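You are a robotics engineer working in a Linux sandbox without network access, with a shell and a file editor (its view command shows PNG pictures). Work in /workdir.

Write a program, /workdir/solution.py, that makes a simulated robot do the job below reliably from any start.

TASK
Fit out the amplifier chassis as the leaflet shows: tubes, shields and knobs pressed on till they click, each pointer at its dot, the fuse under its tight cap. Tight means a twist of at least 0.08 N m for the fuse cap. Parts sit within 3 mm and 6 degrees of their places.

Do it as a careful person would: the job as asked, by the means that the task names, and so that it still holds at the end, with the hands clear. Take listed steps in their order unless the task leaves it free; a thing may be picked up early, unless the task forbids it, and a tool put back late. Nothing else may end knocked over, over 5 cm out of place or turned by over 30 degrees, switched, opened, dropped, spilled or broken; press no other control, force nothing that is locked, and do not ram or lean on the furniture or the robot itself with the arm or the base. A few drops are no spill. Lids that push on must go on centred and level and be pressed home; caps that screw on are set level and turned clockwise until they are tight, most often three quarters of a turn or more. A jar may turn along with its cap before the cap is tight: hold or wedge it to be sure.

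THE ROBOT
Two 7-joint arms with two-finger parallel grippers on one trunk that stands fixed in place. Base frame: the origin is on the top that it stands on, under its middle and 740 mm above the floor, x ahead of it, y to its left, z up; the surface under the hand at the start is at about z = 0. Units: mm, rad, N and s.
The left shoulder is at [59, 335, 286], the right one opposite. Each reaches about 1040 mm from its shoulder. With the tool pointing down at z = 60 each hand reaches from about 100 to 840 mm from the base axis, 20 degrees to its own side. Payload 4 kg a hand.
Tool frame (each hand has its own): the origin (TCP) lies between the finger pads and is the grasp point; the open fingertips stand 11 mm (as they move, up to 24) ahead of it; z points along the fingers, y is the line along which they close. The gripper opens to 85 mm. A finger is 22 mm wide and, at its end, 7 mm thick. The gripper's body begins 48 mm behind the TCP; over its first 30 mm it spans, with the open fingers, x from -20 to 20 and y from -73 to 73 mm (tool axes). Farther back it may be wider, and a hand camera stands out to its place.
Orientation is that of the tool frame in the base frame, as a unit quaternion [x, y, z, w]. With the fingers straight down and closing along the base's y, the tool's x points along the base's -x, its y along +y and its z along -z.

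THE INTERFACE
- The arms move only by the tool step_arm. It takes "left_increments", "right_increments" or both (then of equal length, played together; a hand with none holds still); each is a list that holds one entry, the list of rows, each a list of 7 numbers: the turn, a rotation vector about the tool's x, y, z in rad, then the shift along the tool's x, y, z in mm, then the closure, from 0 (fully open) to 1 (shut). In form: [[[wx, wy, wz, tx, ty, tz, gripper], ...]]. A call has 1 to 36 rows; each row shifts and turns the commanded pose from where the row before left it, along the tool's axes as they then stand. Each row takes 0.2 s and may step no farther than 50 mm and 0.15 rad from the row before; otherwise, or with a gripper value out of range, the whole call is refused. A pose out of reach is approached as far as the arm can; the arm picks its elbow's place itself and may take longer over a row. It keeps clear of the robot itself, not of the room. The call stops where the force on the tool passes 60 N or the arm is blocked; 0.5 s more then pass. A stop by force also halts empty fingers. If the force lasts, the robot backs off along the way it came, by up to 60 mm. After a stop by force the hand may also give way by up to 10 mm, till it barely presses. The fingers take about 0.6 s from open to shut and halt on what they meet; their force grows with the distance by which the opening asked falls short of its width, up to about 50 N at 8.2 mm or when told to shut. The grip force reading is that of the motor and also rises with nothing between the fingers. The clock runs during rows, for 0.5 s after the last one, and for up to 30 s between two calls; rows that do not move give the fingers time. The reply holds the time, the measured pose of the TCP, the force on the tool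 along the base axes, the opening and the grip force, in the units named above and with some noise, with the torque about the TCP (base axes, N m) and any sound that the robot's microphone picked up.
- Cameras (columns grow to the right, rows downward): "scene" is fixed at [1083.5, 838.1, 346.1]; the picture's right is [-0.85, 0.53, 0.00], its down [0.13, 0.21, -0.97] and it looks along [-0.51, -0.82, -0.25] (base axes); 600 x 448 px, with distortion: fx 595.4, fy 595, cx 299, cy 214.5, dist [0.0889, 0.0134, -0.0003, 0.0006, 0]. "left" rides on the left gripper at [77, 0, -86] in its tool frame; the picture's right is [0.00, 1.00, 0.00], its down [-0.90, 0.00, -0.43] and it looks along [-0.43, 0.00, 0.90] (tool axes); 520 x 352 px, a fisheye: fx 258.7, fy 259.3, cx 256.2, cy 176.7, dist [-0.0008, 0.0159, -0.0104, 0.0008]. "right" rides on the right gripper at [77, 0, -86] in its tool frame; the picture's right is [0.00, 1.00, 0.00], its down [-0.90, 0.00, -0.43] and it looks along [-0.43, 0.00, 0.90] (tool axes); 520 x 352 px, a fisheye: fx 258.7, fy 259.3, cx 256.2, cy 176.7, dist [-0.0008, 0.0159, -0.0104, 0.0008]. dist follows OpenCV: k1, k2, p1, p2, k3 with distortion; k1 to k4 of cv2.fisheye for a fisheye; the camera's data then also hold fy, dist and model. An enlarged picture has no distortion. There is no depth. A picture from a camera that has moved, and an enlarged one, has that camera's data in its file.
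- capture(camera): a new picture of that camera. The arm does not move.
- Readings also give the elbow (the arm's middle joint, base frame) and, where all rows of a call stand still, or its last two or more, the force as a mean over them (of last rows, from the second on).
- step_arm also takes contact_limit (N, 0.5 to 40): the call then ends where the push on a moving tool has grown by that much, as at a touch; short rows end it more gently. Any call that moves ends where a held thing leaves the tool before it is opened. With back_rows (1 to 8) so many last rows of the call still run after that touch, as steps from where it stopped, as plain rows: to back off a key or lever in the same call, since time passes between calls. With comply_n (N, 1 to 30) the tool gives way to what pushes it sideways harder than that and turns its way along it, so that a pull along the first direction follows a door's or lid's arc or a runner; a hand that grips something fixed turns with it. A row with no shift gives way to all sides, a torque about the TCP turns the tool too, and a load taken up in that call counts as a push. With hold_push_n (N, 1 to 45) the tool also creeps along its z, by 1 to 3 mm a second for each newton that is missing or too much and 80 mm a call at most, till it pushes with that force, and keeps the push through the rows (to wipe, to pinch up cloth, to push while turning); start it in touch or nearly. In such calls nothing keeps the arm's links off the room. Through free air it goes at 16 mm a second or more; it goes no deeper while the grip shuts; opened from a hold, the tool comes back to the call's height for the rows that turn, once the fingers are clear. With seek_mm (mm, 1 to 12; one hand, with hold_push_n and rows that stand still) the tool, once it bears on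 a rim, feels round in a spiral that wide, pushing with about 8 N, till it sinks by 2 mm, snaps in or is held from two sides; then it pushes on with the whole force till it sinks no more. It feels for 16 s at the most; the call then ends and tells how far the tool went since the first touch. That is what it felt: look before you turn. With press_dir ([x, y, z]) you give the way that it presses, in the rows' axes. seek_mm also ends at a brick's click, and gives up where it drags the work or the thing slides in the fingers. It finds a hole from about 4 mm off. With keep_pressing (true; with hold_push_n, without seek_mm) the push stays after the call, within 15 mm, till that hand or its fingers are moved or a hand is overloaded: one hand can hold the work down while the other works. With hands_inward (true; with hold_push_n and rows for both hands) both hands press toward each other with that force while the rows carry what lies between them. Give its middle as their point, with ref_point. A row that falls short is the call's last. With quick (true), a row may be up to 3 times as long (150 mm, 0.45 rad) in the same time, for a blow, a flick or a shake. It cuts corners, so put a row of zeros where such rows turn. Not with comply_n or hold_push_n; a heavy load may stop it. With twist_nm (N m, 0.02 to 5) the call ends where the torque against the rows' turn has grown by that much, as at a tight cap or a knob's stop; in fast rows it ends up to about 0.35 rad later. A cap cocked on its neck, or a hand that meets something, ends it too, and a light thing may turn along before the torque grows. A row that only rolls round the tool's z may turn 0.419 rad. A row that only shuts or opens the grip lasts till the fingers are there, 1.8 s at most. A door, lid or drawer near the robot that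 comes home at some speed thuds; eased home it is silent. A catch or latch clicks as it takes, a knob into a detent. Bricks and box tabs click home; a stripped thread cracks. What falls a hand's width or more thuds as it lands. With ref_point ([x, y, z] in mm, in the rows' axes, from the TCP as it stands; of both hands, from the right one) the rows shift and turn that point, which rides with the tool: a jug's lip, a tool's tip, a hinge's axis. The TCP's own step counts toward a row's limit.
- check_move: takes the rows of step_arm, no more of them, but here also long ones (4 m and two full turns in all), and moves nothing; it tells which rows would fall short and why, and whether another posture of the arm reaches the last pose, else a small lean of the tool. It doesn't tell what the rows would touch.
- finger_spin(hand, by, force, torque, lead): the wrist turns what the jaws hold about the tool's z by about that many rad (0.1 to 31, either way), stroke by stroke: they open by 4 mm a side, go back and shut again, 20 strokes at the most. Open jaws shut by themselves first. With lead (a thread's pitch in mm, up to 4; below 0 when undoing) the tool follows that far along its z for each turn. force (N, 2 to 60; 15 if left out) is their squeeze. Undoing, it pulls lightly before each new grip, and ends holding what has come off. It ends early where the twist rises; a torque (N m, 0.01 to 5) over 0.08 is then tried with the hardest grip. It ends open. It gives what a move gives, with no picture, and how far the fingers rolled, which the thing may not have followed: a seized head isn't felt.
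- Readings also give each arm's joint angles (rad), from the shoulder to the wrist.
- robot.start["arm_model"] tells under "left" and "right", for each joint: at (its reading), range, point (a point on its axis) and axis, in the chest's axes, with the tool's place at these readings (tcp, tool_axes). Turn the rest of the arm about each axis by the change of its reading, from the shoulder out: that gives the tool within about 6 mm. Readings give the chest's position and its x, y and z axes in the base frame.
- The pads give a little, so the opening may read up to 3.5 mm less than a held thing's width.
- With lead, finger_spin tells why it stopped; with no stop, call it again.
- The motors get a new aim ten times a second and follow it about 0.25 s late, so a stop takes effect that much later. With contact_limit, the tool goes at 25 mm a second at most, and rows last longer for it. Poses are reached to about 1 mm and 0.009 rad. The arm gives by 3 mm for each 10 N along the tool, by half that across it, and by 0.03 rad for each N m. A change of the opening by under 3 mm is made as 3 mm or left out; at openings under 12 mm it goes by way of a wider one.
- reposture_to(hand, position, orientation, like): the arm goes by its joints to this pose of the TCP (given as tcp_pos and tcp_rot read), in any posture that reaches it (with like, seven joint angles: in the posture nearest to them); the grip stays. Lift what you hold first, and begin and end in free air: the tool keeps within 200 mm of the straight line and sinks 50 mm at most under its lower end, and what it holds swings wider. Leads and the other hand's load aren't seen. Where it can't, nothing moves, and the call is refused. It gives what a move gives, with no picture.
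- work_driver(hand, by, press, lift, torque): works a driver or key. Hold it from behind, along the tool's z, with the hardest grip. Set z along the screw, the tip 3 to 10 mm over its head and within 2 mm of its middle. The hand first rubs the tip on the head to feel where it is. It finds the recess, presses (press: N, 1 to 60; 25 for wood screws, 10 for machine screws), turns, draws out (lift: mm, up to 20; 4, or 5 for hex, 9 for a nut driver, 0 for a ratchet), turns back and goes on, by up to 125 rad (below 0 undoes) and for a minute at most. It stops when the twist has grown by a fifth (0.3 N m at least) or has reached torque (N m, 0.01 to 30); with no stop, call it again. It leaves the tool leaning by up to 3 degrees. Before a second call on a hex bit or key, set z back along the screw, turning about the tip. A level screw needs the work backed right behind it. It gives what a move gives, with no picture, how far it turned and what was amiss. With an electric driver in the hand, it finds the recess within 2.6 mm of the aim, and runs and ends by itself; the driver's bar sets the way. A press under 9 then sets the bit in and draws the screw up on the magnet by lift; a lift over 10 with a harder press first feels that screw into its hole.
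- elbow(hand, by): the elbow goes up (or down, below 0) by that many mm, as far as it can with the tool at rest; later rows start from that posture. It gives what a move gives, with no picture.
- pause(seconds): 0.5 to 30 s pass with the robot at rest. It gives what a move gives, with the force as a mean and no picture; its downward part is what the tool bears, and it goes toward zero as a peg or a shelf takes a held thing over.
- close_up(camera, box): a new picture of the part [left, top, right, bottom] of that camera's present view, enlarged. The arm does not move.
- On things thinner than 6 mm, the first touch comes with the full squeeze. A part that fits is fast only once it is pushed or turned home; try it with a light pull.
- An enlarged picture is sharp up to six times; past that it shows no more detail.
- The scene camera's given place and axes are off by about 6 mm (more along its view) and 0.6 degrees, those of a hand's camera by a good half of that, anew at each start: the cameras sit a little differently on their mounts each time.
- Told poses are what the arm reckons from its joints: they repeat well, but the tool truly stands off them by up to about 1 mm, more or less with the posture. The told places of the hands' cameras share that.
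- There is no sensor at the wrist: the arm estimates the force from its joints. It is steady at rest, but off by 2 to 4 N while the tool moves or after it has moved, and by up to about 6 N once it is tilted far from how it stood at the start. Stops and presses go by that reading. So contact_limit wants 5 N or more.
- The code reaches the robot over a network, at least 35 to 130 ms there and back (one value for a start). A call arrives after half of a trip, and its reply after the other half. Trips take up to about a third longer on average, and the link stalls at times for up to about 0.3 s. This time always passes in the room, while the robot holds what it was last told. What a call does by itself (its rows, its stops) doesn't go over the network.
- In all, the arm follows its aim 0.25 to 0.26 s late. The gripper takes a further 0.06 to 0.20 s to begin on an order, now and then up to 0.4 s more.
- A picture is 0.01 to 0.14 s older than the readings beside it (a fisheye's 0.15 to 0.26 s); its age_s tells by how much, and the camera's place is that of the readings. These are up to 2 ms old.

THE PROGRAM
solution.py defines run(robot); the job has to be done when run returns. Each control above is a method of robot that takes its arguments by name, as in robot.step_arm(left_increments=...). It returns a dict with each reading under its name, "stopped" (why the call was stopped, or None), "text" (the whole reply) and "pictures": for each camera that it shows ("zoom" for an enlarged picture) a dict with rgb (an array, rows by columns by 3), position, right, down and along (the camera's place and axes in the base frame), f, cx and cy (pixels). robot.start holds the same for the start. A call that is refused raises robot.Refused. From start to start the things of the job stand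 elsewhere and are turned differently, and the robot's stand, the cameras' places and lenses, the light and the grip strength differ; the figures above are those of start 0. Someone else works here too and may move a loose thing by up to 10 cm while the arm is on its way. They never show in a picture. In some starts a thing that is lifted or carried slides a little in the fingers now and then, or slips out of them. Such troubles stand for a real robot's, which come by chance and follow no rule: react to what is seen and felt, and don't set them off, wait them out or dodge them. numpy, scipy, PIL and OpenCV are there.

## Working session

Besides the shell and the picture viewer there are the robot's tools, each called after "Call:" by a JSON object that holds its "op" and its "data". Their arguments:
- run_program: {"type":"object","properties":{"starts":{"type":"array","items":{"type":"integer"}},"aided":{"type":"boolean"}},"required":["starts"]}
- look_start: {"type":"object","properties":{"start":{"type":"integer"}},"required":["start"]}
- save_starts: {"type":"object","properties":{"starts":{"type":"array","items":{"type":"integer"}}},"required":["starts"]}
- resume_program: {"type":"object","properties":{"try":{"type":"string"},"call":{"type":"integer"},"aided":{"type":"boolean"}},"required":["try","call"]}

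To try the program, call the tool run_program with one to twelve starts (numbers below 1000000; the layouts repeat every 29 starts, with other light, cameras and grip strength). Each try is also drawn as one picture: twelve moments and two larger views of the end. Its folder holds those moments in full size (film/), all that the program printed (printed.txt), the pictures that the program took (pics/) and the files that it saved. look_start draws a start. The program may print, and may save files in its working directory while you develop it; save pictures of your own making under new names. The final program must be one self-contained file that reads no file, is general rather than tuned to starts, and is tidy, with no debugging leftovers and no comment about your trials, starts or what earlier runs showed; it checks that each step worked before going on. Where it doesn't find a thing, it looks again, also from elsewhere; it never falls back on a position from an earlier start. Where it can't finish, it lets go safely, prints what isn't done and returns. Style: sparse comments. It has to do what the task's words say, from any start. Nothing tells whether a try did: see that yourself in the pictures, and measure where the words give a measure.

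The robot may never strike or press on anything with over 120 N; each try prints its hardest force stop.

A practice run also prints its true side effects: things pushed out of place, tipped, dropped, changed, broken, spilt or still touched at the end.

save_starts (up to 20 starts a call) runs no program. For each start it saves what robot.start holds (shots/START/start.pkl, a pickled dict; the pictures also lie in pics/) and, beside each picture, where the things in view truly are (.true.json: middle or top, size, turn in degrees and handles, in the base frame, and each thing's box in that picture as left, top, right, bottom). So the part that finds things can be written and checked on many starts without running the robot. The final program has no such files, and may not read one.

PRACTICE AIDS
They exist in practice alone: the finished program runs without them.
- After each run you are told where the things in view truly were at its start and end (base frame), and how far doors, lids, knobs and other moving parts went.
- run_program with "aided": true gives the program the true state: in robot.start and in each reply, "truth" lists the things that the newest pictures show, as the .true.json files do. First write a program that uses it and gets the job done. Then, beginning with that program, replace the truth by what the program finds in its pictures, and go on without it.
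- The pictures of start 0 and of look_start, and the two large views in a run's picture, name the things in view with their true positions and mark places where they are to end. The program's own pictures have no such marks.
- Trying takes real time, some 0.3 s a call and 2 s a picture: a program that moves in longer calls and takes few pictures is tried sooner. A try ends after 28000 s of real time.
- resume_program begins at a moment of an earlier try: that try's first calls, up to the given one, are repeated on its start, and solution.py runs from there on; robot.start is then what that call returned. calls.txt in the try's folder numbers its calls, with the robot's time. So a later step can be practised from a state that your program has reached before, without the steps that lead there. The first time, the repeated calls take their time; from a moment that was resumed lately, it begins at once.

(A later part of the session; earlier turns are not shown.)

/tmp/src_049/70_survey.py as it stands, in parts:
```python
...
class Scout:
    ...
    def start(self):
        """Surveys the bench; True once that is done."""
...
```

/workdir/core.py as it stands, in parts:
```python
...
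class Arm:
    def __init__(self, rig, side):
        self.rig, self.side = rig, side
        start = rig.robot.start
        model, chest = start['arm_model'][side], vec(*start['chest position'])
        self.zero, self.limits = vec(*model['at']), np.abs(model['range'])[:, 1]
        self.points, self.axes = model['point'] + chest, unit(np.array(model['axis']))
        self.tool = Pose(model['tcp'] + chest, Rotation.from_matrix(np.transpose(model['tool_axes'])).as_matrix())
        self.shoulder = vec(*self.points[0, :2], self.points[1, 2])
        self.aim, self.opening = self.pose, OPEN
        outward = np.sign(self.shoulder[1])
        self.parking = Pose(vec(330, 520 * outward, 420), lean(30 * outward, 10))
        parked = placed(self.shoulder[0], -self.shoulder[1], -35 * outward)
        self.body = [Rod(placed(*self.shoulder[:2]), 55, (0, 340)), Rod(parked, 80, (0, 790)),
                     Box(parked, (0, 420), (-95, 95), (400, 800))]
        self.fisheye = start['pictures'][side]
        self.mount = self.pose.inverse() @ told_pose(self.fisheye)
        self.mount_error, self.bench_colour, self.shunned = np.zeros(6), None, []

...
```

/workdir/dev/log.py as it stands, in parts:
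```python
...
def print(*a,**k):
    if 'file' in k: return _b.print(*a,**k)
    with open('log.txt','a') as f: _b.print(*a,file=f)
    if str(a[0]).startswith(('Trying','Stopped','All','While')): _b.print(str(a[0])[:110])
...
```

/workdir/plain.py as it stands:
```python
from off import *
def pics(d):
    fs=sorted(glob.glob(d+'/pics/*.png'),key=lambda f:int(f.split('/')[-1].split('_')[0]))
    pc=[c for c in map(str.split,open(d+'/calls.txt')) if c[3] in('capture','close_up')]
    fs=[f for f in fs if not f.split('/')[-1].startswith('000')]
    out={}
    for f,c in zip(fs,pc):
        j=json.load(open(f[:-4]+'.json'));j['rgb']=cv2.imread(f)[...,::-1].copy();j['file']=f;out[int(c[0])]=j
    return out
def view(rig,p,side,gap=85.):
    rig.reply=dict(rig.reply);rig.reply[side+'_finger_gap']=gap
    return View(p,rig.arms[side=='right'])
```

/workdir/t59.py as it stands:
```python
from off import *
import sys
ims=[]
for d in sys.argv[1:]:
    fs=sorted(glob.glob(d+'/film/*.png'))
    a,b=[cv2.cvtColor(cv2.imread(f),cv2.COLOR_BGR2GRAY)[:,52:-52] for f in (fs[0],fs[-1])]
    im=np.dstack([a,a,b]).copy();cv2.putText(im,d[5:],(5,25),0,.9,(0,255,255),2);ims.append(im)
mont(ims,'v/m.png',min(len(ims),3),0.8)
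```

Call:
{"op": "run_program", "data": {"starts": [1010,1011,1012,1013,1014,1015,1016,1017,1018,1019], "aided": false}}

```text
start 1010: the program ran to its end; ended at 1539 s after 858 calls; force stops 0; side effects: none; picture: runs/050_start1010/film.png
truly, at the start (base frame, mm): amplifier chassis middle [626.0, 11.0, 58.0], turned 91.0 degrees; rectifier tube middle [664.0, -301.0, 48.0], turned 82.0 degrees; power tube middle [596.0, -344.0, 16.0], turned 136.0 degrees; power tube middle [672.0, -243.0, 54.0], turned 82.0 degrees; preamp tube middle [690.0, -433.0, 11.0], turned 2.0 degrees; preamp tube middle [728.0, -310.0, 41.0], turned 82.0 degrees; preamp tube middle [737.0, -253.0, 41.0], turned 82.0 degrees; tube shield middle [563.0, 258.0, 15.0], turned 114.0 degrees; tube shield middle [564.0, 337.0, 32.0], turned 105.0 degrees; tube shield middle [569.0, 400.0, 15.0], turned 160.0 degrees; fuse cap middle [718.0, 400.0, 12.0], turned -31.0 degrees; red pointer knob middle [765.0, 327.0, 9.0], turned -52.0 degrees; black pointer knob middle [800.0, 249.0, 9.0], turned -53.0 degrees; black pointer knob middle [672.0, 334.0, 9.0], turned 18.0 degrees; cream pointer knob middle [638.0, 237.0, 9.0], turned -112.0 degrees; amplifier leaflet middle [405.0, 92.0, 133.0], turned 89.0 degrees
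truly, at the end (base frame, mm): amplifier chassis middle [626.0, 11.0, 58.0], turned 91.0 degrees; cartridge fuse middle [641.0, -114.0, 71.0], turned -120.0 degrees; rectifier tube middle [572.0, -51.0, 95.0], turned 92.0 degrees; power tube middle [569.0, 69.0, 101.0], turned 51.0 degrees; power tube middle [570.0, 9.0, 101.0], turned 114.0 degrees; preamp tube middle [626.0, 101.0, 86.0], turned -36.0 degrees; preamp tube middle [629.0, -19.0, 86.0], turned 101.0 degrees; preamp tube middle [627.0, 41.0, 86.0], turned 42.0 degrees; tube shield middle [627.0, 41.0, 89.0], turned 68.0 degrees; tube shield middle [629.0, -19.0, 89.0], turned 76.0 degrees; tube shield middle [626.0, 101.0, 89.0], turned -175.0 degrees; fuse cap middle [641.0, -114.0, 81.0], turned 1.0 degrees; red pointer knob middle [686.0, -78.0, 67.0], turned 92.0 degrees; black pointer knob middle [683.0, 42.0, 67.0], turned 92.0 degrees; black pointer knob middle [685.0, -18.0, 67.0], turned 93.0 degrees; cream pointer knob middle [682.0, 102.0, 67.0], turned 91.0 degrees
Trying again: the tube shield slipped out.
All parts are fitted.

start 1011: the program ran to its end; ended at 1790 s after 964 calls; force stops 0; side effects: none; picture: runs/050_start1011/film.png
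truly, at the start (base frame, mm): amplifier chassis middle [678.0, 0.0, 58.0], turned 88.0 degrees; rectifier tube middle [479.0, -202.0, 16.0], turned -108.0 degrees; power tube middle [542.0, -373.0, 17.0], turned 91.0 degrees; power tube middle [644.0, -234.0, 54.0], turned 90.0 degrees; preamp tube middle [655.0, -428.0, 11.0], turned -96.0 degrees; preamp tube middle [709.0, -292.0, 41.0], turned 90.0 degrees; preamp tube middle [709.0, -234.0, 41.0], turned 90.0 degrees; tube shield middle [588.0, 301.0, 15.0], turned 58.0 degrees; tube shield middle [367.0, 334.0, 15.0], turned 11.0 degrees; tube shield middle [509.0, 373.0, 15.0], turned 10.0 degrees; fuse cap middle [783.0, 302.0, 12.0], turned 178.0 degrees; red pointer knob middle [759.0, 351.0, 9.0], turned 171.0 degrees; black pointer knob middle [719.0, 275.0, 9.0], turned 135.0 degrees; black pointer knob middle [673.0, 343.0, 9.0], turned 56.0 degrees; cream pointer knob middle [670.0, 218.0, 9.0], turned 47.0 degrees; amplifier leaflet middle [396.0, 70.0, 133.0], turned 90.0 degrees
truly, at the end (base frame, mm): amplifier chassis middle [678.0, 0.0, 58.0], turned 88.0 degrees; rectifier tube middle [620.0, -58.0, 95.0], turned 128.0 degrees; power tube middle [622.0, 2.0, 101.0], turned -86.0 degrees; power tube middle [623.0, 62.0, 101.0], turned 128.0 degrees; preamp tube middle [682.0, 90.0, 86.0], turned 116.0 degrees; preamp tube middle [680.0, 30.0, 86.0], turned 108.0 degrees; preamp tube middle [679.0, -30.0, 86.0], turned 108.0 degrees; tube shield middle [679.0, -30.0, 89.0], turned -98.0 degrees; tube shield middle [682.0, 90.0, 89.0], turned 122.0 degrees; tube shield middle [680.0, 30.0, 89.0], turned 82.0 degrees; fuse cap middle [686.0, -125.0, 81.0], turned -174.0 degrees; red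 pointer knob middle [733.0, -91.0, 67.0], turned 88.0 degrees; black pointer knob middle [735.0, -31.0, 67.0], turned 88.0 degrees; black pointer knob middle [736.0, 29.0, 67.0], turned 88.0 degrees; cream pointer knob middle [738.0, 89.0, 67.0], turned 87.0 degrees; pickup leaflet middle [423.0, -480.0, 133.0], turned -90.0 degrees
Trying again: the tube shield has been moved.
Trying again: a tube shield is not where it was.
All parts are fitted.

start 1012: the program ran to its end; ended at 1483 s after 823 calls; force stops 0; side effects: none; picture: runs/050_start1012/film.png
truly, at the start (base frame, mm): amplifier chassis middle [667.0, 480.0, 58.0], turned 88.0 degrees; cartridge fuse middle [675.0, 162.0, 22.0], turned 70.0 degrees; rectifier tube middle [565.0, 171.0, 48.0], turned 70.0 degrees; power tube middle [501.0, 57.0, 16.0], turned -158.0 degrees; power tube middle [474.0, 235.0, 16.0], turned -57.0 degrees; preamp tube middle [597.0, 50.0, 11.0], turned 133.0 degrees; preamp tube middle [626.0, 149.0, 41.0], turned 70.0 degrees; preamp tube middle [636.0, 249.0, 11.0], turned 76.0 degrees; tube shield middle [495.0, 663.0, 15.0], turned -91.0 degrees; tube shield middle [524.0, 754.0, 15.0], turned -90.0 degrees; tube shield middle [436.0, 834.0, 15.0], turned 145.0 degrees; fuse cap middle [687.0, 817.0, 12.0], turned 135.0 degrees; red pointer knob middle [632.0, 777.0, 9.0], turned 100.0 degrees; black pointer knob middle [578.0, 757.0, 9.0], turned 155.0 degrees; black pointer knob middle [547.0, 863.0, 9.0], turned -76.0 degrees; cream pointer knob middle [618.0, 703.0, 9.0], turned -152.0 degrees
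truly, at the end (base frame, mm): amplifier chassis middle [667.0, 480.0, 58.0], turned 88.0 degrees; rectifier tube middle [609.0, 422.0, 95.0], turned 148.0 degrees; power tube middle [613.0, 542.0, 101.0], turned 62.0 degrees; power tube middle [611.0, 482.0, 101.0], turned 127.0 degrees; preamp tube middle [672.0, 570.0, 86.0], turned -38.0 degrees; preamp tube middle [668.0, 450.0, 86.0], turned 98.0 degrees; preamp tube middle [670.0, 510.0, 86.0], turned -106.0 degrees; tube shield middle [668.0, 450.0, 89.0], turned -72.0 degrees; tube shield middle [672.0, 570.0, 89.0], turned 118.0 degrees; tube shield middle [670.0, 510.0, 89.0], turned -72.0 degrees; fuse cap middle [675.0, 355.0, 81.0], turned 74.0 degrees; red pointer knob middle [722.0, 388.0, 67.0], turned 88.0 degrees; black pointer knob middle [724.0, 448.0, 67.0], turned 89.0 degrees; black pointer knob middle [726.0, 508.0, 67.0], turned 89.0 degrees; cream pointer knob middle [728.0, 568.0, 67.0], turned 88.0 degrees; amplifier leaflet middle [347.0, 520.0, 133.0], turned 90.0 degrees
truly, parts that move: teal tape mailer tuck flap turns from 90 (shut) to 0 (open) degrees: -0 at the start, -0 to -0 on the way, -0 at the end
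All parts are fitted.

start 1013: the program ran to its end; ended at 1591 s after 894 calls; force stops 0; side effects: none; picture: runs/050_start1013/film.png
truly, at the start (base frame, mm): amplifier chassis middle [637.0, 457.0, 58.0], turned 92.0 degrees; cartridge fuse middle [672.0, 194.0, 22.0], turned 90.0 degrees; rectifier tube middle [500.0, 97.0, 16.0], turned -156.0 degrees; power tube middle [529.0, 16.0, 16.0], turned -92.0 degrees; power tube middle [565.0, 223.0, 54.0], turned 90.0 degrees; preamp tube middle [653.0, 35.0, 11.0], turned -172.0 degrees; preamp tube middle [630.0, 165.0, 41.0], turned 90.0 degrees; preamp tube middle [630.0, 223.0, 41.0], turned 90.0 degrees; tube shield middle [493.0, 681.0, 15.0], turned -70.0 degrees; tube shield middle [525.0, 759.0, 15.0], turned -167.0 degrees; tube shield middle [536.0, 834.0, 15.0], turned -81.0 degrees; fuse cap middle [700.0, 800.0, 12.0], turned 163.0 degrees; red pointer knob middle [616.0, 766.0, 9.0], turned 123.0 degrees; black pointer knob middle [726.0, 697.0, 9.0], turned -171.0 degrees; black pointer knob middle [653.0, 855.0, 9.0], turned -149.0 degrees; cream pointer knob middle [644.0, 712.0, 9.0], turned 114.0 degrees
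truly, at the end (base frame, mm): amplifier chassis middle [637.0, 457.0, 58.0], turned 92.0 degrees; rectifier tube middle [584.0, 394.0, 95.0], turned 123.0 degrees; power tube middle [579.0, 514.0, 101.0], turned 105.0 degrees; power tube middle [581.0, 454.0, 101.0], turned 103.0 degrees; preamp tube middle [635.0, 547.0, 86.0], turned -91.0 degrees; preamp tube middle [640.0, 427.0, 86.0], turned 132.0 degrees; preamp tube middle [638.0, 487.0, 86.0], turned 112.0 degrees; tube shield middle [635.0, 547.0, 89.0], turned -52.0 degrees; tube shield middle [638.0, 487.0, 89.0], turned -53.0 degrees; tube shield middle [640.0, 427.0, 89.0], turned -80.0 degrees; fuse cap middle [655.0, 332.0, 81.0], turned 159.0 degrees; red pointer knob middle [699.0, 369.0, 67.0], turned 91.0 degrees; black pointer knob middle [696.0, 429.0, 67.0], turned 92.0 degrees; black pointer knob middle [694.0, 489.0, 67.0], turned 92.0 degrees; cream pointer knob middle [691.0, 549.0, 67.0], turned 93.0 degrees; amplifier leaflet middle [349.0, 550.0, 133.0], turned 91.0 degrees
Trying again: the red knob has been moved.
Trying again: a red knob is not where it was.
All parts are fitted.

start 1014: the program ran to its end; ended at 1551 s after 851 calls; force stops 0; side effects: none; picture: runs/050_start1014/film.png
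truly, at the start (base frame, mm): amplifier chassis middle [558.0, 520.0, 58.0], turned -91.0 degrees; cartridge fuse middle [672.0, 244.0, 22.0], turned 90.0 degrees; rectifier tube middle [565.0, 215.0, 48.0], turned 90.0 degrees; power tube middle [506.0, 112.0, 16.0], turned -168.0 degrees; power tube middle [461.0, 267.0, 16.0], turned 13.0 degrees; preamp tube middle [652.0, 82.0, 11.0], turned -131.0 degrees; preamp tube middle [630.0, 215.0, 41.0], turned 90.0 degrees; preamp tube middle [630.0, 273.0, 41.0], turned 90.0 degrees; tube shield middle [521.0, 736.0, 32.0], turned 81.0 degrees; tube shield middle [461.0, 821.0, 32.0], turned 77.0 degrees; tube shield middle [444.0, 885.0, 15.0], turned -15.0 degrees; fuse cap middle [674.0, 846.0, 12.0], turned -109.0 degrees; red pointer knob middle [695.0, 737.0, 9.0], turned 144.0 degrees; black pointer knob middle [692.0, 634.0, 9.0], turned 93.0 degrees; black pointer knob middle [559.0, 872.0, 9.0], turned 177.0 degrees; cream pointer knob middle [587.0, 800.0, 9.0], turned 37.0 degrees
truly, at the end (base frame, mm): amplifier chassis middle [558.0, 520.0, 58.0], turned -91.0 degrees; rectifier tube middle [615.0, 579.0, 95.0], turned 168.0 degrees; power tube middle [614.0, 519.0, 101.0], turned -61.0 degrees; power tube middle [613.0, 459.0, 101.0], turned 116.0 degrees; preamp tube middle [554.0, 430.0, 86.0], turned -38.0 degrees; preamp tube middle [555.0, 490.0, 86.0], turned 109.0 degrees; preamp tube middle [557.0, 550.0, 86.0], turned 99.0 degrees; tube shield middle [557.0, 550.0, 89.0], turned 31.0 degrees; tube shield middle [555.0, 490.0, 89.0], turned 68.0 degrees; tube shield middle [554.0, 430.0, 89.0], turned -72.0 degrees; fuse cap middle [548.0, 645.0, 81.0], turned -157.0 degrees; red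 pointer knob middle [502.0, 611.0, 67.0], turned -91.0 degrees; black pointer knob middle [499.0, 491.0, 67.0], turned -91.0 degrees; black pointer knob middle [501.0, 551.0, 67.0], turned -91.0 degrees; cream pointer knob middle [498.0, 431.0, 67.0], turned -91.0 degrees; amplifier leaflet middle [347.0, 570.0, 133.0], turned 90.0 degrees
Trying again: the fingers shut to 0.0 mm on the preamp tube.
Trying again: a preamp tube is not where it was.
Trying again: the arm was held up on its way.
All parts are fitted.

start 1015: the program ran to its end; ended at 1441 s after 800 calls; force stops 0; side effects: none; picture: runs/050_start1015/film.png
truly, at the start (base frame, mm): amplifier chassis middle [650.0, 20.0, 58.0], turned 90.0 degrees; cartridge fuse middle [780.0, -250.0, 22.0], turned 94.0 degrees; rectifier tube middle [676.0, -287.0, 48.0], turned 94.0 degrees; power tube middle [598.0, -337.0, 16.0], turned 10.0 degrees; power tube middle [528.0, -212.0, 16.0], turned -38.0 degrees; preamp tube middle [634.0, -436.0, 11.0], turned -4.0 degrees; preamp tube middle [740.0, -282.0, 41.0], turned 94.0 degrees; preamp tube middle [737.0, -224.0, 41.0], turned 94.0 degrees; tube shield middle [598.0, 308.0, 15.0], turned 10.0 degrees; tube shield middle [480.0, 364.0, 15.0], turned 76.0 degrees; tube shield middle [619.0, 379.0, 15.0], turned 113.0 degrees; fuse cap middle [749.0, 384.0, 12.0], turned 29.0 degrees; red pointer knob middle [671.0, 302.0, 9.0], turned 108.0 degrees; black pointer knob middle [725.0, 329.0, 9.0], turned 171.0 degrees; black pointer knob middle [517.0, 433.0, 9.0], turned 12.0 degrees; cream pointer knob middle [658.0, 241.0, 9.0], turned -25.0 degrees
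truly, at the end (base frame, mm): amplifier chassis middle [650.0, 20.0, 58.0], turned 90.0 degrees; rectifier tube middle [594.0, -40.0, 95.0], turned 150.0 degrees; power tube middle [594.0, 20.0, 101.0], turned 139.0 degrees; power tube middle [594.0, 80.0, 101.0], turned 81.0 degrees; preamp tube middle [652.0, 110.0, 86.0], turned -103.0 degrees; preamp tube middle [652.0, 50.0, 86.0], turned 60.0 degrees; preamp tube middle [652.0, -10.0, 86.0], turned 109.0 degrees; tube shield middle [652.0, 110.0, 89.0], turned 108.0 degrees; tube shield middle [652.0, -10.0, 89.0], turned 69.0 degrees; tube shield middle [652.0, 50.0, 89.0], turned 69.0 degrees; fuse cap middle [662.0, -105.0, 81.0], turned 38.0 degrees; red pointer knob middle [708.0, -70.0, 67.0], turned 90.0 degrees; black pointer knob middle [708.0, -10.0, 67.0], turned 90.0 degrees; black pointer knob middle [708.0, 50.0, 67.0], turned 90.0 degrees; cream pointer knob middle [708.0, 110.0, 67.0], turned 90.0 degrees; pickup leaflet middle [424.0, -480.0, 133.0], turned -90.0 degrees
All parts are fitted.

start 1016: the program ran to its end; ended at 1586 s after 831 calls; force stops 0; side effects: none; picture: runs/050_start1016/film.png
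truly, at the start (base frame, mm): amplifier chassis middle [634.0, 459.0, 58.0], turned 90.0 degrees; cartridge fuse middle [737.0, 203.0, 22.0], turned 96.0 degrees; rectifier tube middle [634.0, 163.0, 48.0], turned 96.0 degrees; power tube middle [502.0, 68.0, 16.0], turned -156.0 degrees; power tube middle [628.0, 220.0, 54.0], turned 96.0 degrees; preamp tube middle [619.0, 21.0, 11.0], turned -158.0 degrees; preamp tube middle [699.0, 170.0, 41.0], turned 96.0 degrees; preamp tube middle [693.0, 227.0, 41.0], turned 96.0 degrees; tube shield middle [556.0, 687.0, 15.0], turned -124.0 degrees; tube shield middle [527.0, 779.0, 15.0], turned 15.0 degrees; tube shield middle [349.0, 778.0, 15.0], turned -7.0 degrees; fuse cap middle [733.0, 760.0, 12.0], turned -108.0 degrees; red pointer knob middle [663.0, 771.0, 9.0], turned 106.0 degrees; black pointer knob middle [750.0, 694.0, 9.0], turned 127.0 degrees; black pointer knob middle [535.0, 850.0, 9.0], turned 156.0 degrees; cream pointer knob middle [670.0, 685.0, 9.0], turned -31.0 degrees
truly, at the end (base frame, mm): amplifier chassis middle [634.0, 459.0, 58.0], turned 90.0 degrees; rectifier tube middle [578.0, 399.0, 95.0], turned -151.0 degrees; power tube middle [579.0, 519.0, 101.0], turned 80.0 degrees; power tube middle [578.0, 459.0, 101.0], turned 129.0 degrees; preamp tube middle [637.0, 549.0, 86.0], turned -79.0 degrees; preamp tube middle [637.0, 489.0, 86.0], turned 110.0 degrees; preamp tube middle [636.0, 429.0, 86.0], turned 130.0 degrees; tube shield middle [637.0, 549.0, 89.0], turned -81.0 degrees; tube shield middle [637.0, 489.0, 89.0], turned -82.0 degrees; tube shield middle [636.0, 429.0, 89.0], turned -60.0 degrees; fuse cap middle [646.0, 334.0, 81.0], turned -156.0 degrees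; red pointer knob middle [692.0, 369.0, 67.0], turned 90.0 degrees; black pointer knob middle [693.0, 489.0, 67.0], turned 90.0 degrees; black pointer knob middle [692.0, 429.0, 67.0], turned 90.0 degrees; cream pointer knob middle [693.0, 549.0, 67.0], turned 92.0 degrees; amplifier leaflet middle [406.0, 496.0, 133.0], turned 92.0 degrees
Trying again: the fuse cap would not go in.
All parts are fitted.

start 1017: the program ran to its end; ended at 1425 s after 818 calls; force stops 0; side effects: none; picture: runs/050_start1017/film.png
truly, at the start (base frame, mm): amplifier chassis middle [670.0, 44.0, 58.0], turned 101.0 degrees; cartridge fuse middle [750.0, -244.0, 22.0], turned 82.0 degrees; rectifier tube middle [640.0, -258.0, 48.0], turned 82.0 degrees; power tube middle [552.0, -398.0, 16.0], turned 167.0 degrees; power tube middle [558.0, -263.0, 16.0], turned 21.0 degrees; preamp tube middle [645.0, -428.0, 11.0], turned 106.0 degrees; preamp tube middle [705.0, -267.0, 41.0], turned 82.0 degrees; preamp tube middle [713.0, -209.0, 41.0], turned 82.0 degrees; tube shield middle [598.0, 289.0, 15.0], turned -14.0 degrees; tube shield middle [496.0, 363.0, 15.0], turned -94.0 degrees; tube shield middle [582.0, 404.0, 15.0], turned -17.0 degrees; fuse cap middle [804.0, 390.0, 12.0], turned -57.0 degrees; red pointer knob middle [586.0, 346.0, 9.0], turned 28.0 degrees; black pointer knob middle [770.0, 275.0, 9.0], turned -149.0 degrees; black pointer knob middle [719.0, 394.0, 9.0], turned 174.0 degrees; cream pointer knob middle [686.0, 275.0, 9.0], turned 73.0 degrees
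truly, at the end (base frame, mm): amplifier chassis middle [670.0, 44.0, 58.0], turned 101.0 degrees; rectifier tube middle [627.0, -26.0, 95.0], turned 151.0 degrees; power tube middle [603.0, 92.0, 101.0], turned 82.0 degrees; power tube middle [615.0, 33.0, 101.0], turned 80.0 degrees; preamp tube middle [677.0, 15.0, 86.0], turned -69.0 degrees; preamp tube middle [654.0, 133.0, 86.0], turned 132.0 degrees; preamp tube middle [666.0, 74.0, 86.0], turned 62.0 degrees; tube shield middle [666.0, 74.0, 89.0], turned 96.0 degrees; tube shield middle [654.0, 133.0, 89.0], turned 118.0 degrees; tube shield middle [677.0, 15.0, 89.0], turned 80.0 degrees; fuse cap middle [706.0, -76.0, 81.0], turned -72.0 degrees; red pointer knob middle [744.0, -33.0, 67.0], turned 102.0 degrees; black pointer knob middle [720.0, 85.0, 67.0], turned 103.0 degrees; black pointer knob middle [732.0, 26.0, 67.0], turned 102.0 degrees; cream pointer knob middle [709.0, 144.0, 67.0], turned 101.0 degrees; pickup leaflet middle [424.0, -480.0, 133.0], turned -90.0 degrees
All parts are fitted.

start 1018: the program ran to its end; ended at 1677 s after 881 calls; force stops 0; side effects: none; picture: runs/050_start1018/film.png
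truly, at the start (base frame, mm): amplifier chassis middle [575.0, 521.0, 58.0], turned 83.0 degrees; cartridge fuse middle [672.0, 244.0, 22.0], turned 90.0 degrees; rectifier tube middle [565.0, 215.0, 48.0], turned 90.0 degrees; power tube middle [510.0, 84.0, 16.0], turned -154.0 degrees; power tube middle [460.0, 263.0, 16.0], turned -74.0 degrees; preamp tube middle [602.0, 90.0, 11.0], turned -74.0 degrees; preamp tube middle [630.0, 215.0, 41.0], turned 90.0 degrees; preamp tube middle [630.0, 273.0, 41.0], turned 90.0 degrees; tube shield middle [649.0, 772.0, 32.0], turned 64.0 degrees; tube shield middle [408.0, 829.0, 15.0], turned -14.0 degrees; tube shield middle [498.0, 823.0, 15.0], turned 33.0 degrees; fuse cap middle [745.0, 834.0, 12.0], turned -33.0 degrees; red pointer knob middle [563.0, 850.0, 9.0], turned -33.0 degrees; black pointer knob middle [733.0, 696.0, 9.0], turned 27.0 degrees; black pointer knob middle [745.0, 893.0, 9.0], turned -171.0 degrees; cream pointer knob middle [570.0, 758.0, 9.0], turned 157.0 degrees
truly, at the end (base frame, mm): amplifier chassis middle [575.0, 521.0, 58.0], turned 83.0 degrees; rectifier tube middle [513.0, 467.0, 95.0], turned 163.0 degrees; power tube middle [520.0, 527.0, 101.0], turned 104.0 degrees; power tube middle [527.0, 587.0, 101.0], turned 74.0 degrees; preamp tube middle [588.0, 610.0, 86.0], turned -86.0 degrees; preamp tube middle [581.0, 550.0, 86.0], turned 103.0 degrees; preamp tube middle [574.0, 491.0, 86.0], turned 93.0 degrees; tube shield middle [574.0, 491.0, 89.0], turned 43.0 degrees; tube shield middle [581.0, 550.0, 89.0], turned -87.0 degrees; tube shield middle [588.0, 610.0, 89.0], turned 101.0 degrees; fuse cap middle [573.0, 395.0, 81.0], turned 84.0 degrees; red pointer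 knob middle [623.0, 425.0, 67.0], turned 85.0 degrees; black pointer knob middle [636.0, 544.0, 67.0], turned 83.0 degrees; black pointer knob middle [629.0, 484.0, 67.0], turned 81.0 degrees; cream pointer knob middle [643.0, 603.0, 67.0], turned 85.0 degrees; amplifier leaflet middle [346.0, 570.0, 133.0], turned 90.0 degrees
Trying again: the fuse cap would not go in.
All parts are fitted.

start 1019: the program ran to its end; ended at 1688 s after 946 calls; force stops 0; side effects: none; picture: runs/050_start1019/film.png
truly, at the start (base frame, mm): amplifier chassis middle [700.0, 70.0, 58.0], turned 90.0 degrees; cartridge fuse middle [772.0, -206.0, 22.0], turned 90.0 degrees; rectifier tube middle [665.0, -235.0, 48.0], turned 90.0 degrees; power tube middle [669.0, -369.0, 16.0], turned -13.0 degrees; power tube middle [608.0, -169.0, 16.0], turned 18.0 degrees; preamp tube middle [730.0, -293.0, 41.0], turned 90.0 degrees; preamp tube middle [730.0, -235.0, 41.0], turned 90.0 degrees; preamp tube middle [703.0, -138.0, 11.0], turned 93.0 degrees; tube shield middle [749.0, 295.0, 15.0], turned -62.0 degrees; tube shield middle [572.0, 348.0, 32.0], turned 98.0 degrees; tube shield middle [530.0, 451.0, 32.0], turned 55.0 degrees; fuse cap middle [819.0, 324.0, 12.0], turned 71.0 degrees; red pointer knob middle [695.0, 379.0, 9.0], turned 114.0 degrees; black pointer knob middle [830.0, 274.0, 9.0], turned 82.0 degrees; black pointer knob middle [753.0, 370.0, 9.0], turned -163.0 degrees; cream pointer knob middle [647.0, 295.0, 9.0], turned -117.0 degrees
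truly, at the end (base frame, mm): amplifier chassis middle [700.0, 70.0, 58.0], turned 90.0 degrees; rectifier tube middle [644.0, 10.0, 95.0], turned 150.0 degrees; power tube middle [644.0, 70.0, 101.0], turned 81.0 degrees; power tube middle [644.0, 130.0, 101.0], turned 98.0 degrees; preamp tube middle [702.0, 40.0, 86.0], turned 57.0 degrees; preamp tube middle [702.0, 100.0, 86.0], turned 50.0 degrees; preamp tube middle [702.0, 160.0, 86.0], turned 118.0 degrees; tube shield middle [702.0, 160.0, 89.0], turned 131.0 degrees; tube shield middle [702.0, 40.0, 89.0], turned 20.0 degrees; tube shield middle [702.0, 100.0, 89.0], turned -32.0 degrees; fuse cap middle [712.0, -55.0, 81.0], turned 23.0 degrees; red pointer knob middle [758.0, -20.0, 67.0], turned 89.0 degrees; black pointer knob middle [758.0, 40.0, 67.0], turned 90.0 degrees; black pointer knob middle [758.0, 100.0, 67.0], turned 89.0 degrees; cream pointer knob middle [758.0, 160.0, 67.0], turned 89.0 degrees; pickup leaflet middle [474.0, -430.0, 133.0], turned -90.0 degrees
Trying again: the fingers shut to 0.0 mm on the red knob.
Trying again: a red knob is not where it was.
Trying again: the black knob slipped out.
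All parts are fitted.
```

```bash
cd /workdir; md5sum solution.py; export OMP_NUM_THREADS=1 OPENBLAS_NUM_THREADS=1; python3 t59.py runs/050_*; cp v/m.png v/overlay050.png; python3 - <<'E'
for n in(1010,1014,1016,1018,1019):
    d=f'runs/050_start{n}'
    C=[l.split() for l in open(d+'/calls.txt')]
    s=''.join({'step_arm':'s','reposture_to':'R','capture':'C','close_up':'Z'}.get(c[3],'?') for c in C)
    print(n)
    for i in range(100,len(s),100): print(i+1,C[i][1],s[i:i+100])
E
```

```text
54e768298a848f625e7306a508818532  solution.py
1010
101 171.3 sZssssRRRsZssssssssssssssRsZRsZsRRsZssssRRsZsssssssssssRsZRRsZsRRsZssssRssssssRsZRsZRRssRRsZssssRRRR
201 356.2 RRsZsssssssRsRsZRsZsRRsZssssssssRRsZsssssssRsZRsZsRRsZssssRRsZssssssssssRsZRsZsRsZssssRRssssssRsZRsZ
301 533.7 sRsZssssRRRRRsZssssssssssssssssRRsRsZRsZsRsZssssssssRRsZssssssssssRsZRsZsRRsZsssssssRsZRsZRsZRRsZRsZ
401 712.6 sRsZssssRRRRRRRRRsZsssssssssssRRsZRsZsRRsZssssRRRRRRsZssssRssssssssssssssssRsRsZRsZsRsZssssRsZssssss
501 912.7 sRsRsZRsZsRRsZssssRRRsZssssRssssssssssssRRssRsssssssssssssssssssssssssssssssssssssssssssssssssssssss
601 1101.0 ssssssssssssssssssssssssssssssssssssssssssssssssssssssssssssRsRsZRsZsRsZssssssRRssssssRsZRsZsRRsZsss
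701 1273.4 ssssRRRsZssssssssssssssssssRsZRsZsRRsZssssRRRsZssssssssssssssssssRsZRsZsRRsZssssssssRssssssRsZRsZsRs
801 1439.5 ZssssssssRRsZsssssssssssRRsZRsZsRsZssssRRsZsssssssssssssRs
1014
101 164.7 sRsZRRsZsRRsZssssRRRRRRRRsZssssssssssssssRRsZRRsZsRRsZssssRRRssssssRsZRRsZsRsZssssRRRRRRRsZsssssssss
201 346.4 sssRsZRsZsRsZssssRRsZssssssssssssssRRsZRsZsRsZssssRRsZsssssssssRRsZRsZsRsZsssssssRsZRsZRsZRsZRRsZRsZ
301 532.7 RRsZsRRsZssssRRssssssRsZRsZsRRRsZssssssssRRRRRRRRsZssssRsssssRsssssssssssssssRRsZRRsZsRRsZssssRssRsZ
401 740.4 RRsZRsZRsZRsZsRsZssssRRsZssssssssssRsZRRsZsRRsZssssRRsZsssssssssssssssssRRsZRRsZsRRsZssssssRssssssRs
501 924.5 ZRRsZsRRRsZssssssssRRRRRsZssssssssssssssssRRsZRsZsRsZssssRRsZssssssssssRRsZRsZsRsZssssRRsZssssssRsss
601 1103.7 sRssssssssssssssssssssssssssssssssssssssssssssssssssssssssssssssssssssssssssssssssssssssssssssssssss
701 1273.0 sssssssssssssssssRRsZRRsZsRRsZssssRRRsZssssssssssssRRsZRsZsRsZssssRRRsZssssssssssRRsZRRsZsRRsZssssRR
801 1454.6 sZssssssssssRRsZRsZsRsZsssssRRRRsZsssssssssssssssRs
1016
101 171.2 ZRsZsRsZssssRRsZsssssssssssssssRsZRRsZsRRsZssssRssssssRsZRsZsRsZsssssRRRRRRRRsZsssssssssRRsZRsZsRRsZ
201 358.1 ssssRRsZssssssssssssssRsZRsZsRRsZssssRRsZsssssssssRRsZRsZsRsZssssRRssssssRsZRsZsRsZssssRRRRRRsZsssss
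301 551.9 sssssssssRRsZRRRRsZsRRRRsZssssssssRRRRRRRRRRsZsssssssssssRRsZRRsZsRsZssssRssssssRsZRRsZsRsZssssRRRRR
401 755.8 RsZssssssssssssssssRRsZRsZsRsZssssssRssssssRsZRsZsRsZssssRRRRRsZsssssssssssssssssRRsZRsZsRsZssssRsZs
501 938.4 sssssRsZRsZsRsZssssRRsZssssRsssssRssssssRssRsssssssRsZRsZsRsZssssRsZssssssssRssssssRsssssssssRssssss
601 1186.0 sssssssssssssssssssssssssssssssssssssssssssssssssssssssssssssssssssssssssssssssssssssssssssssssssRRs
701 1355.6 ZRsZsRsZssssRRsZssssssssssssRRsZRsZsRsZssssRRsZssssssssssssRsZRsZsRsZssssRRsZsssssssssssssssRRsZRRsZ
801 1524.8 sRRsZssssRRsZssssssssssssssssRs
1018
101 177.3 sssssRsZRsZsRRsZssssRRssssssRsZRRsZsRRsZssssRRRRRsZssssssssssRRsZRRRsZsRRsZssssRRssssssRsZRRsZsRRsZs
201 385.2 sssssssRRRRRsZsssssssssRRsZRsZsRsZssssssRRsZsssssssssssRsZRsZsRsZssssRRsZsssssssssssRsZRsZsRsZssssRs
301 555.2 sssssRsZRsZsRsZssssRRRRRsZssssssssssRRsZRsZsRRsZssssRRsZssssssssssssssRRsZRsZsRRsZssssRRRRRRsZssssss
401 739.6 ssssssssssssRRsZRsZsRsZssssRssssssRsZRsZsRsZssssRRRRRRRRsZssssssssssssssssRRsZRsZsRsZssssRsZssssssRs
501 931.6 ZRsZsRsZssssssssRRRRRsZssssRssssssssRsssssRssRRRRRsssssssRsZRsZsRsZssssRRRRRsZssssssssRsssssssssssss
601 1164.2 sssssssssssssssssssssssssssssssssssssssssssssssssssssssssssssssssssssssssssssssssssssssssssssssssssR
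701 1334.5 RsZRsZsRsZssssssssRRRsZsssssssssssRsZRsZsRsZssssssRRRssssssRRsZRsZsRsZssssRRsZssssssssssssRsZRsZsRRs
801 1531.1 ZssssRRRRRssssssRsZRsZsRsZssssRRsZsssssssssssRRsZRRsZsRRsZssssRRsZsssssssssssssRs
1019
101 174.3 sRRsZssssssRRsZsssssssssRsZRsZsRsZsssssssRRRssssssRRRsRsZRsZsRsZssssssssRRRRRRRsZsssssssssssRsRRsZRR
201 347.7 sZsRRsZssssRRRRssssssRRRsRsZRsZsRsZssssRRRRRRRsZsssssssssssRsRsZRRsZsRRsZssssRRRsZsssssssRsZRsZsRRsZ
301 560.9 ssssRRRsZsssssssssssRRsZRRsZsRRsZssssRRRssssssRRRRsRsZRsZsRsZssssssRRRRRRRsZsssssssssssRRsZRsZsRRsZs
401 749.1 sssRRsZssssssssssssRsZRsZsRRsZssssssssRRsZsssssssssssRRsZRRsZsRRsZssssRRRRRssssssRsZRsZsRsZssssssssR
501 934.9 RRRRsZsssssssssssssRsRsZRsZsRsZssssRsZssssssRsRsZRsZsRsZssssssssRRsZssssssssssRRssRsssssssssssssssss
601 1111.2 ssssssssssssssssssssssssssssssssssssssssssssssssssssssssssssssssssssssssssssssssssssssssssssssssssss
701 1276.6 ssssssssssssssssRsRsZRsZsRsZsssssRsZRsZRsZRsZRRsZRsZRsZsRsZssssssssRRsZssssssssssssssssRsZRsZsRRsZss
801 1440.6 ssssssssRsZRsZRRsZRsZRsZsRRsZssssRRsZssssssssssssRsZRsZsRRsZssssRRsZssssssssssssssssssRRsZRRsZsRsZss
901 1614.1 ssRssssssRsZRsZsRsZssssssssRRsZssssssssssssRs
```

View /workdir/v/overlay050.png

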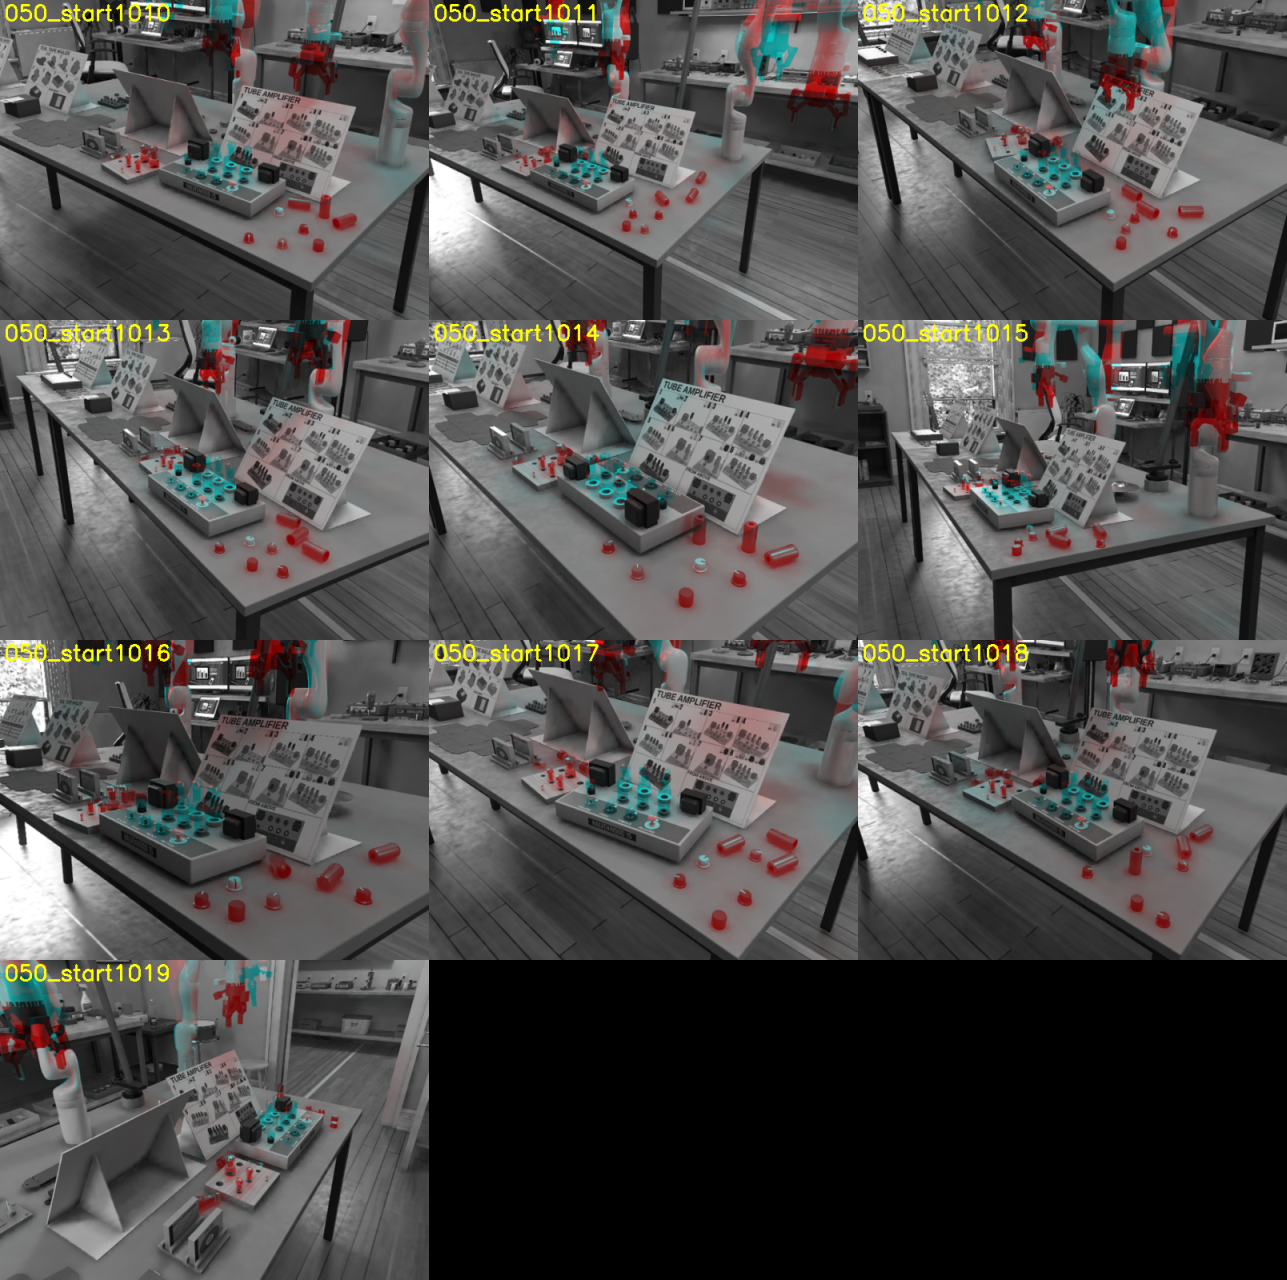

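```bash
cd /workdir; export OMP_NUM_THREADS=1 OPENBLAS_NUM_THREADS=1; cat > t95.py <<'E'
from plain import *
import re
ims=[]
HOLD={1010:(641,-114),1011:(686,-125),1012:(675,355),1013:(655,332),1014:(548,645),1015:(662,-105),1016:(646,334),1017:(706,-76),1018:(573,395),1019:(712,-55)}
for n,h in HOLD.items():
    d=f'runs/050_start{n}'
    C=[l.split() for l in open(d+'/calls.txt')]
    s=''.join({'step_arm':'s','reposture_to':'R','capture':'C','close_up':'Z'}.get(c[3],'?') for c in C)
    m=max(re.finditer('s+',s),key=lambda m:len(m.group()))
    P=pics(d);c=max(k for k in P if k<=m.start());p=P[c]
    v=np.array([*h,80.])-p['position'];z=v@p['along'];x,y=p['cx']+p['f']*(v@p['right'])/z,p['cy']+p['f']*(v@p['down'])/z
    r=p['f']*38/z
    M=np.array([[160/r,0,160-160/r*x],[0,160/r,160-160/r*y]])
    im=cv2.warpAffine(p['rgb'][...,::-1].copy(),M,(320,320),flags=cv2.INTER_CUBIC)
    im=(255*(im/255.)**0.7).astype('u1')
    cv2.putText(im,f'{n} c{c}',(3,18),0,0.6,(0,255,255),2);ims.append(im)
cv2.imwrite('v/fuse050.png',np.vstack([np.hstack(ims[:5]),np.hstack(ims[5:])]))
E
python3 t95.py
```

```text
(no output)
```

View /workdir/v/fuse050.png

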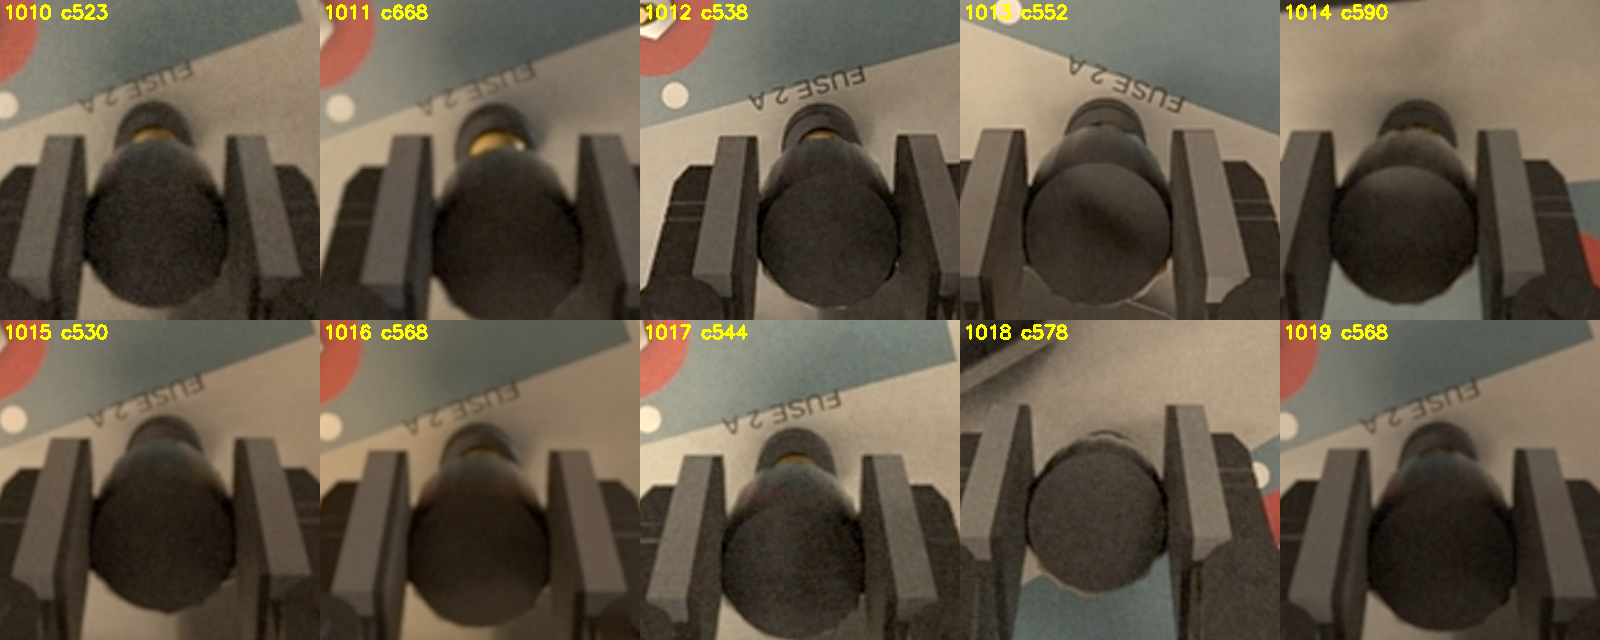

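```bash
cd /workdir; export OMP_NUM_THREADS=1 OPENBLAS_NUM_THREADS=1; sed -e "s/c=max(k for k in P if k<=m.start());/c=sorted(k for k in P if k<=m.start())[-9 if n in(1016,1018) else -5];/; s/fuse050/fuse050b/" t95.py > t96.py; python3 t96.py
python3 - <<'E'
from plain import *
rows=[]
for n,a,b in((1014,266,300),(1014,388,418),(1010,375,403),(1019,725,760),(1019,795,833),(1016,504,570),(1018,503,580)):
    P=pics(f'runs/050_start{n}');K=[k for k in P if a<=k<=b][:8];ims=[]
    for k in K:
        im=cv2.resize(P[k]['rgb'][...,::-1],(225,225),interpolation=cv2.INTER_AREA);cv2.putText(im,f'{n} c{k}',(3,14),0,0.5,(0,255,255),1);ims.append(im)
    rows.append(np.hstack(ims+[np.zeros((225,225,3),'u1')]*(8-len(ims))))
cv2.imwrite('v/retries050.png',np.vstack(rows))
E
```

```text
(no output)
```

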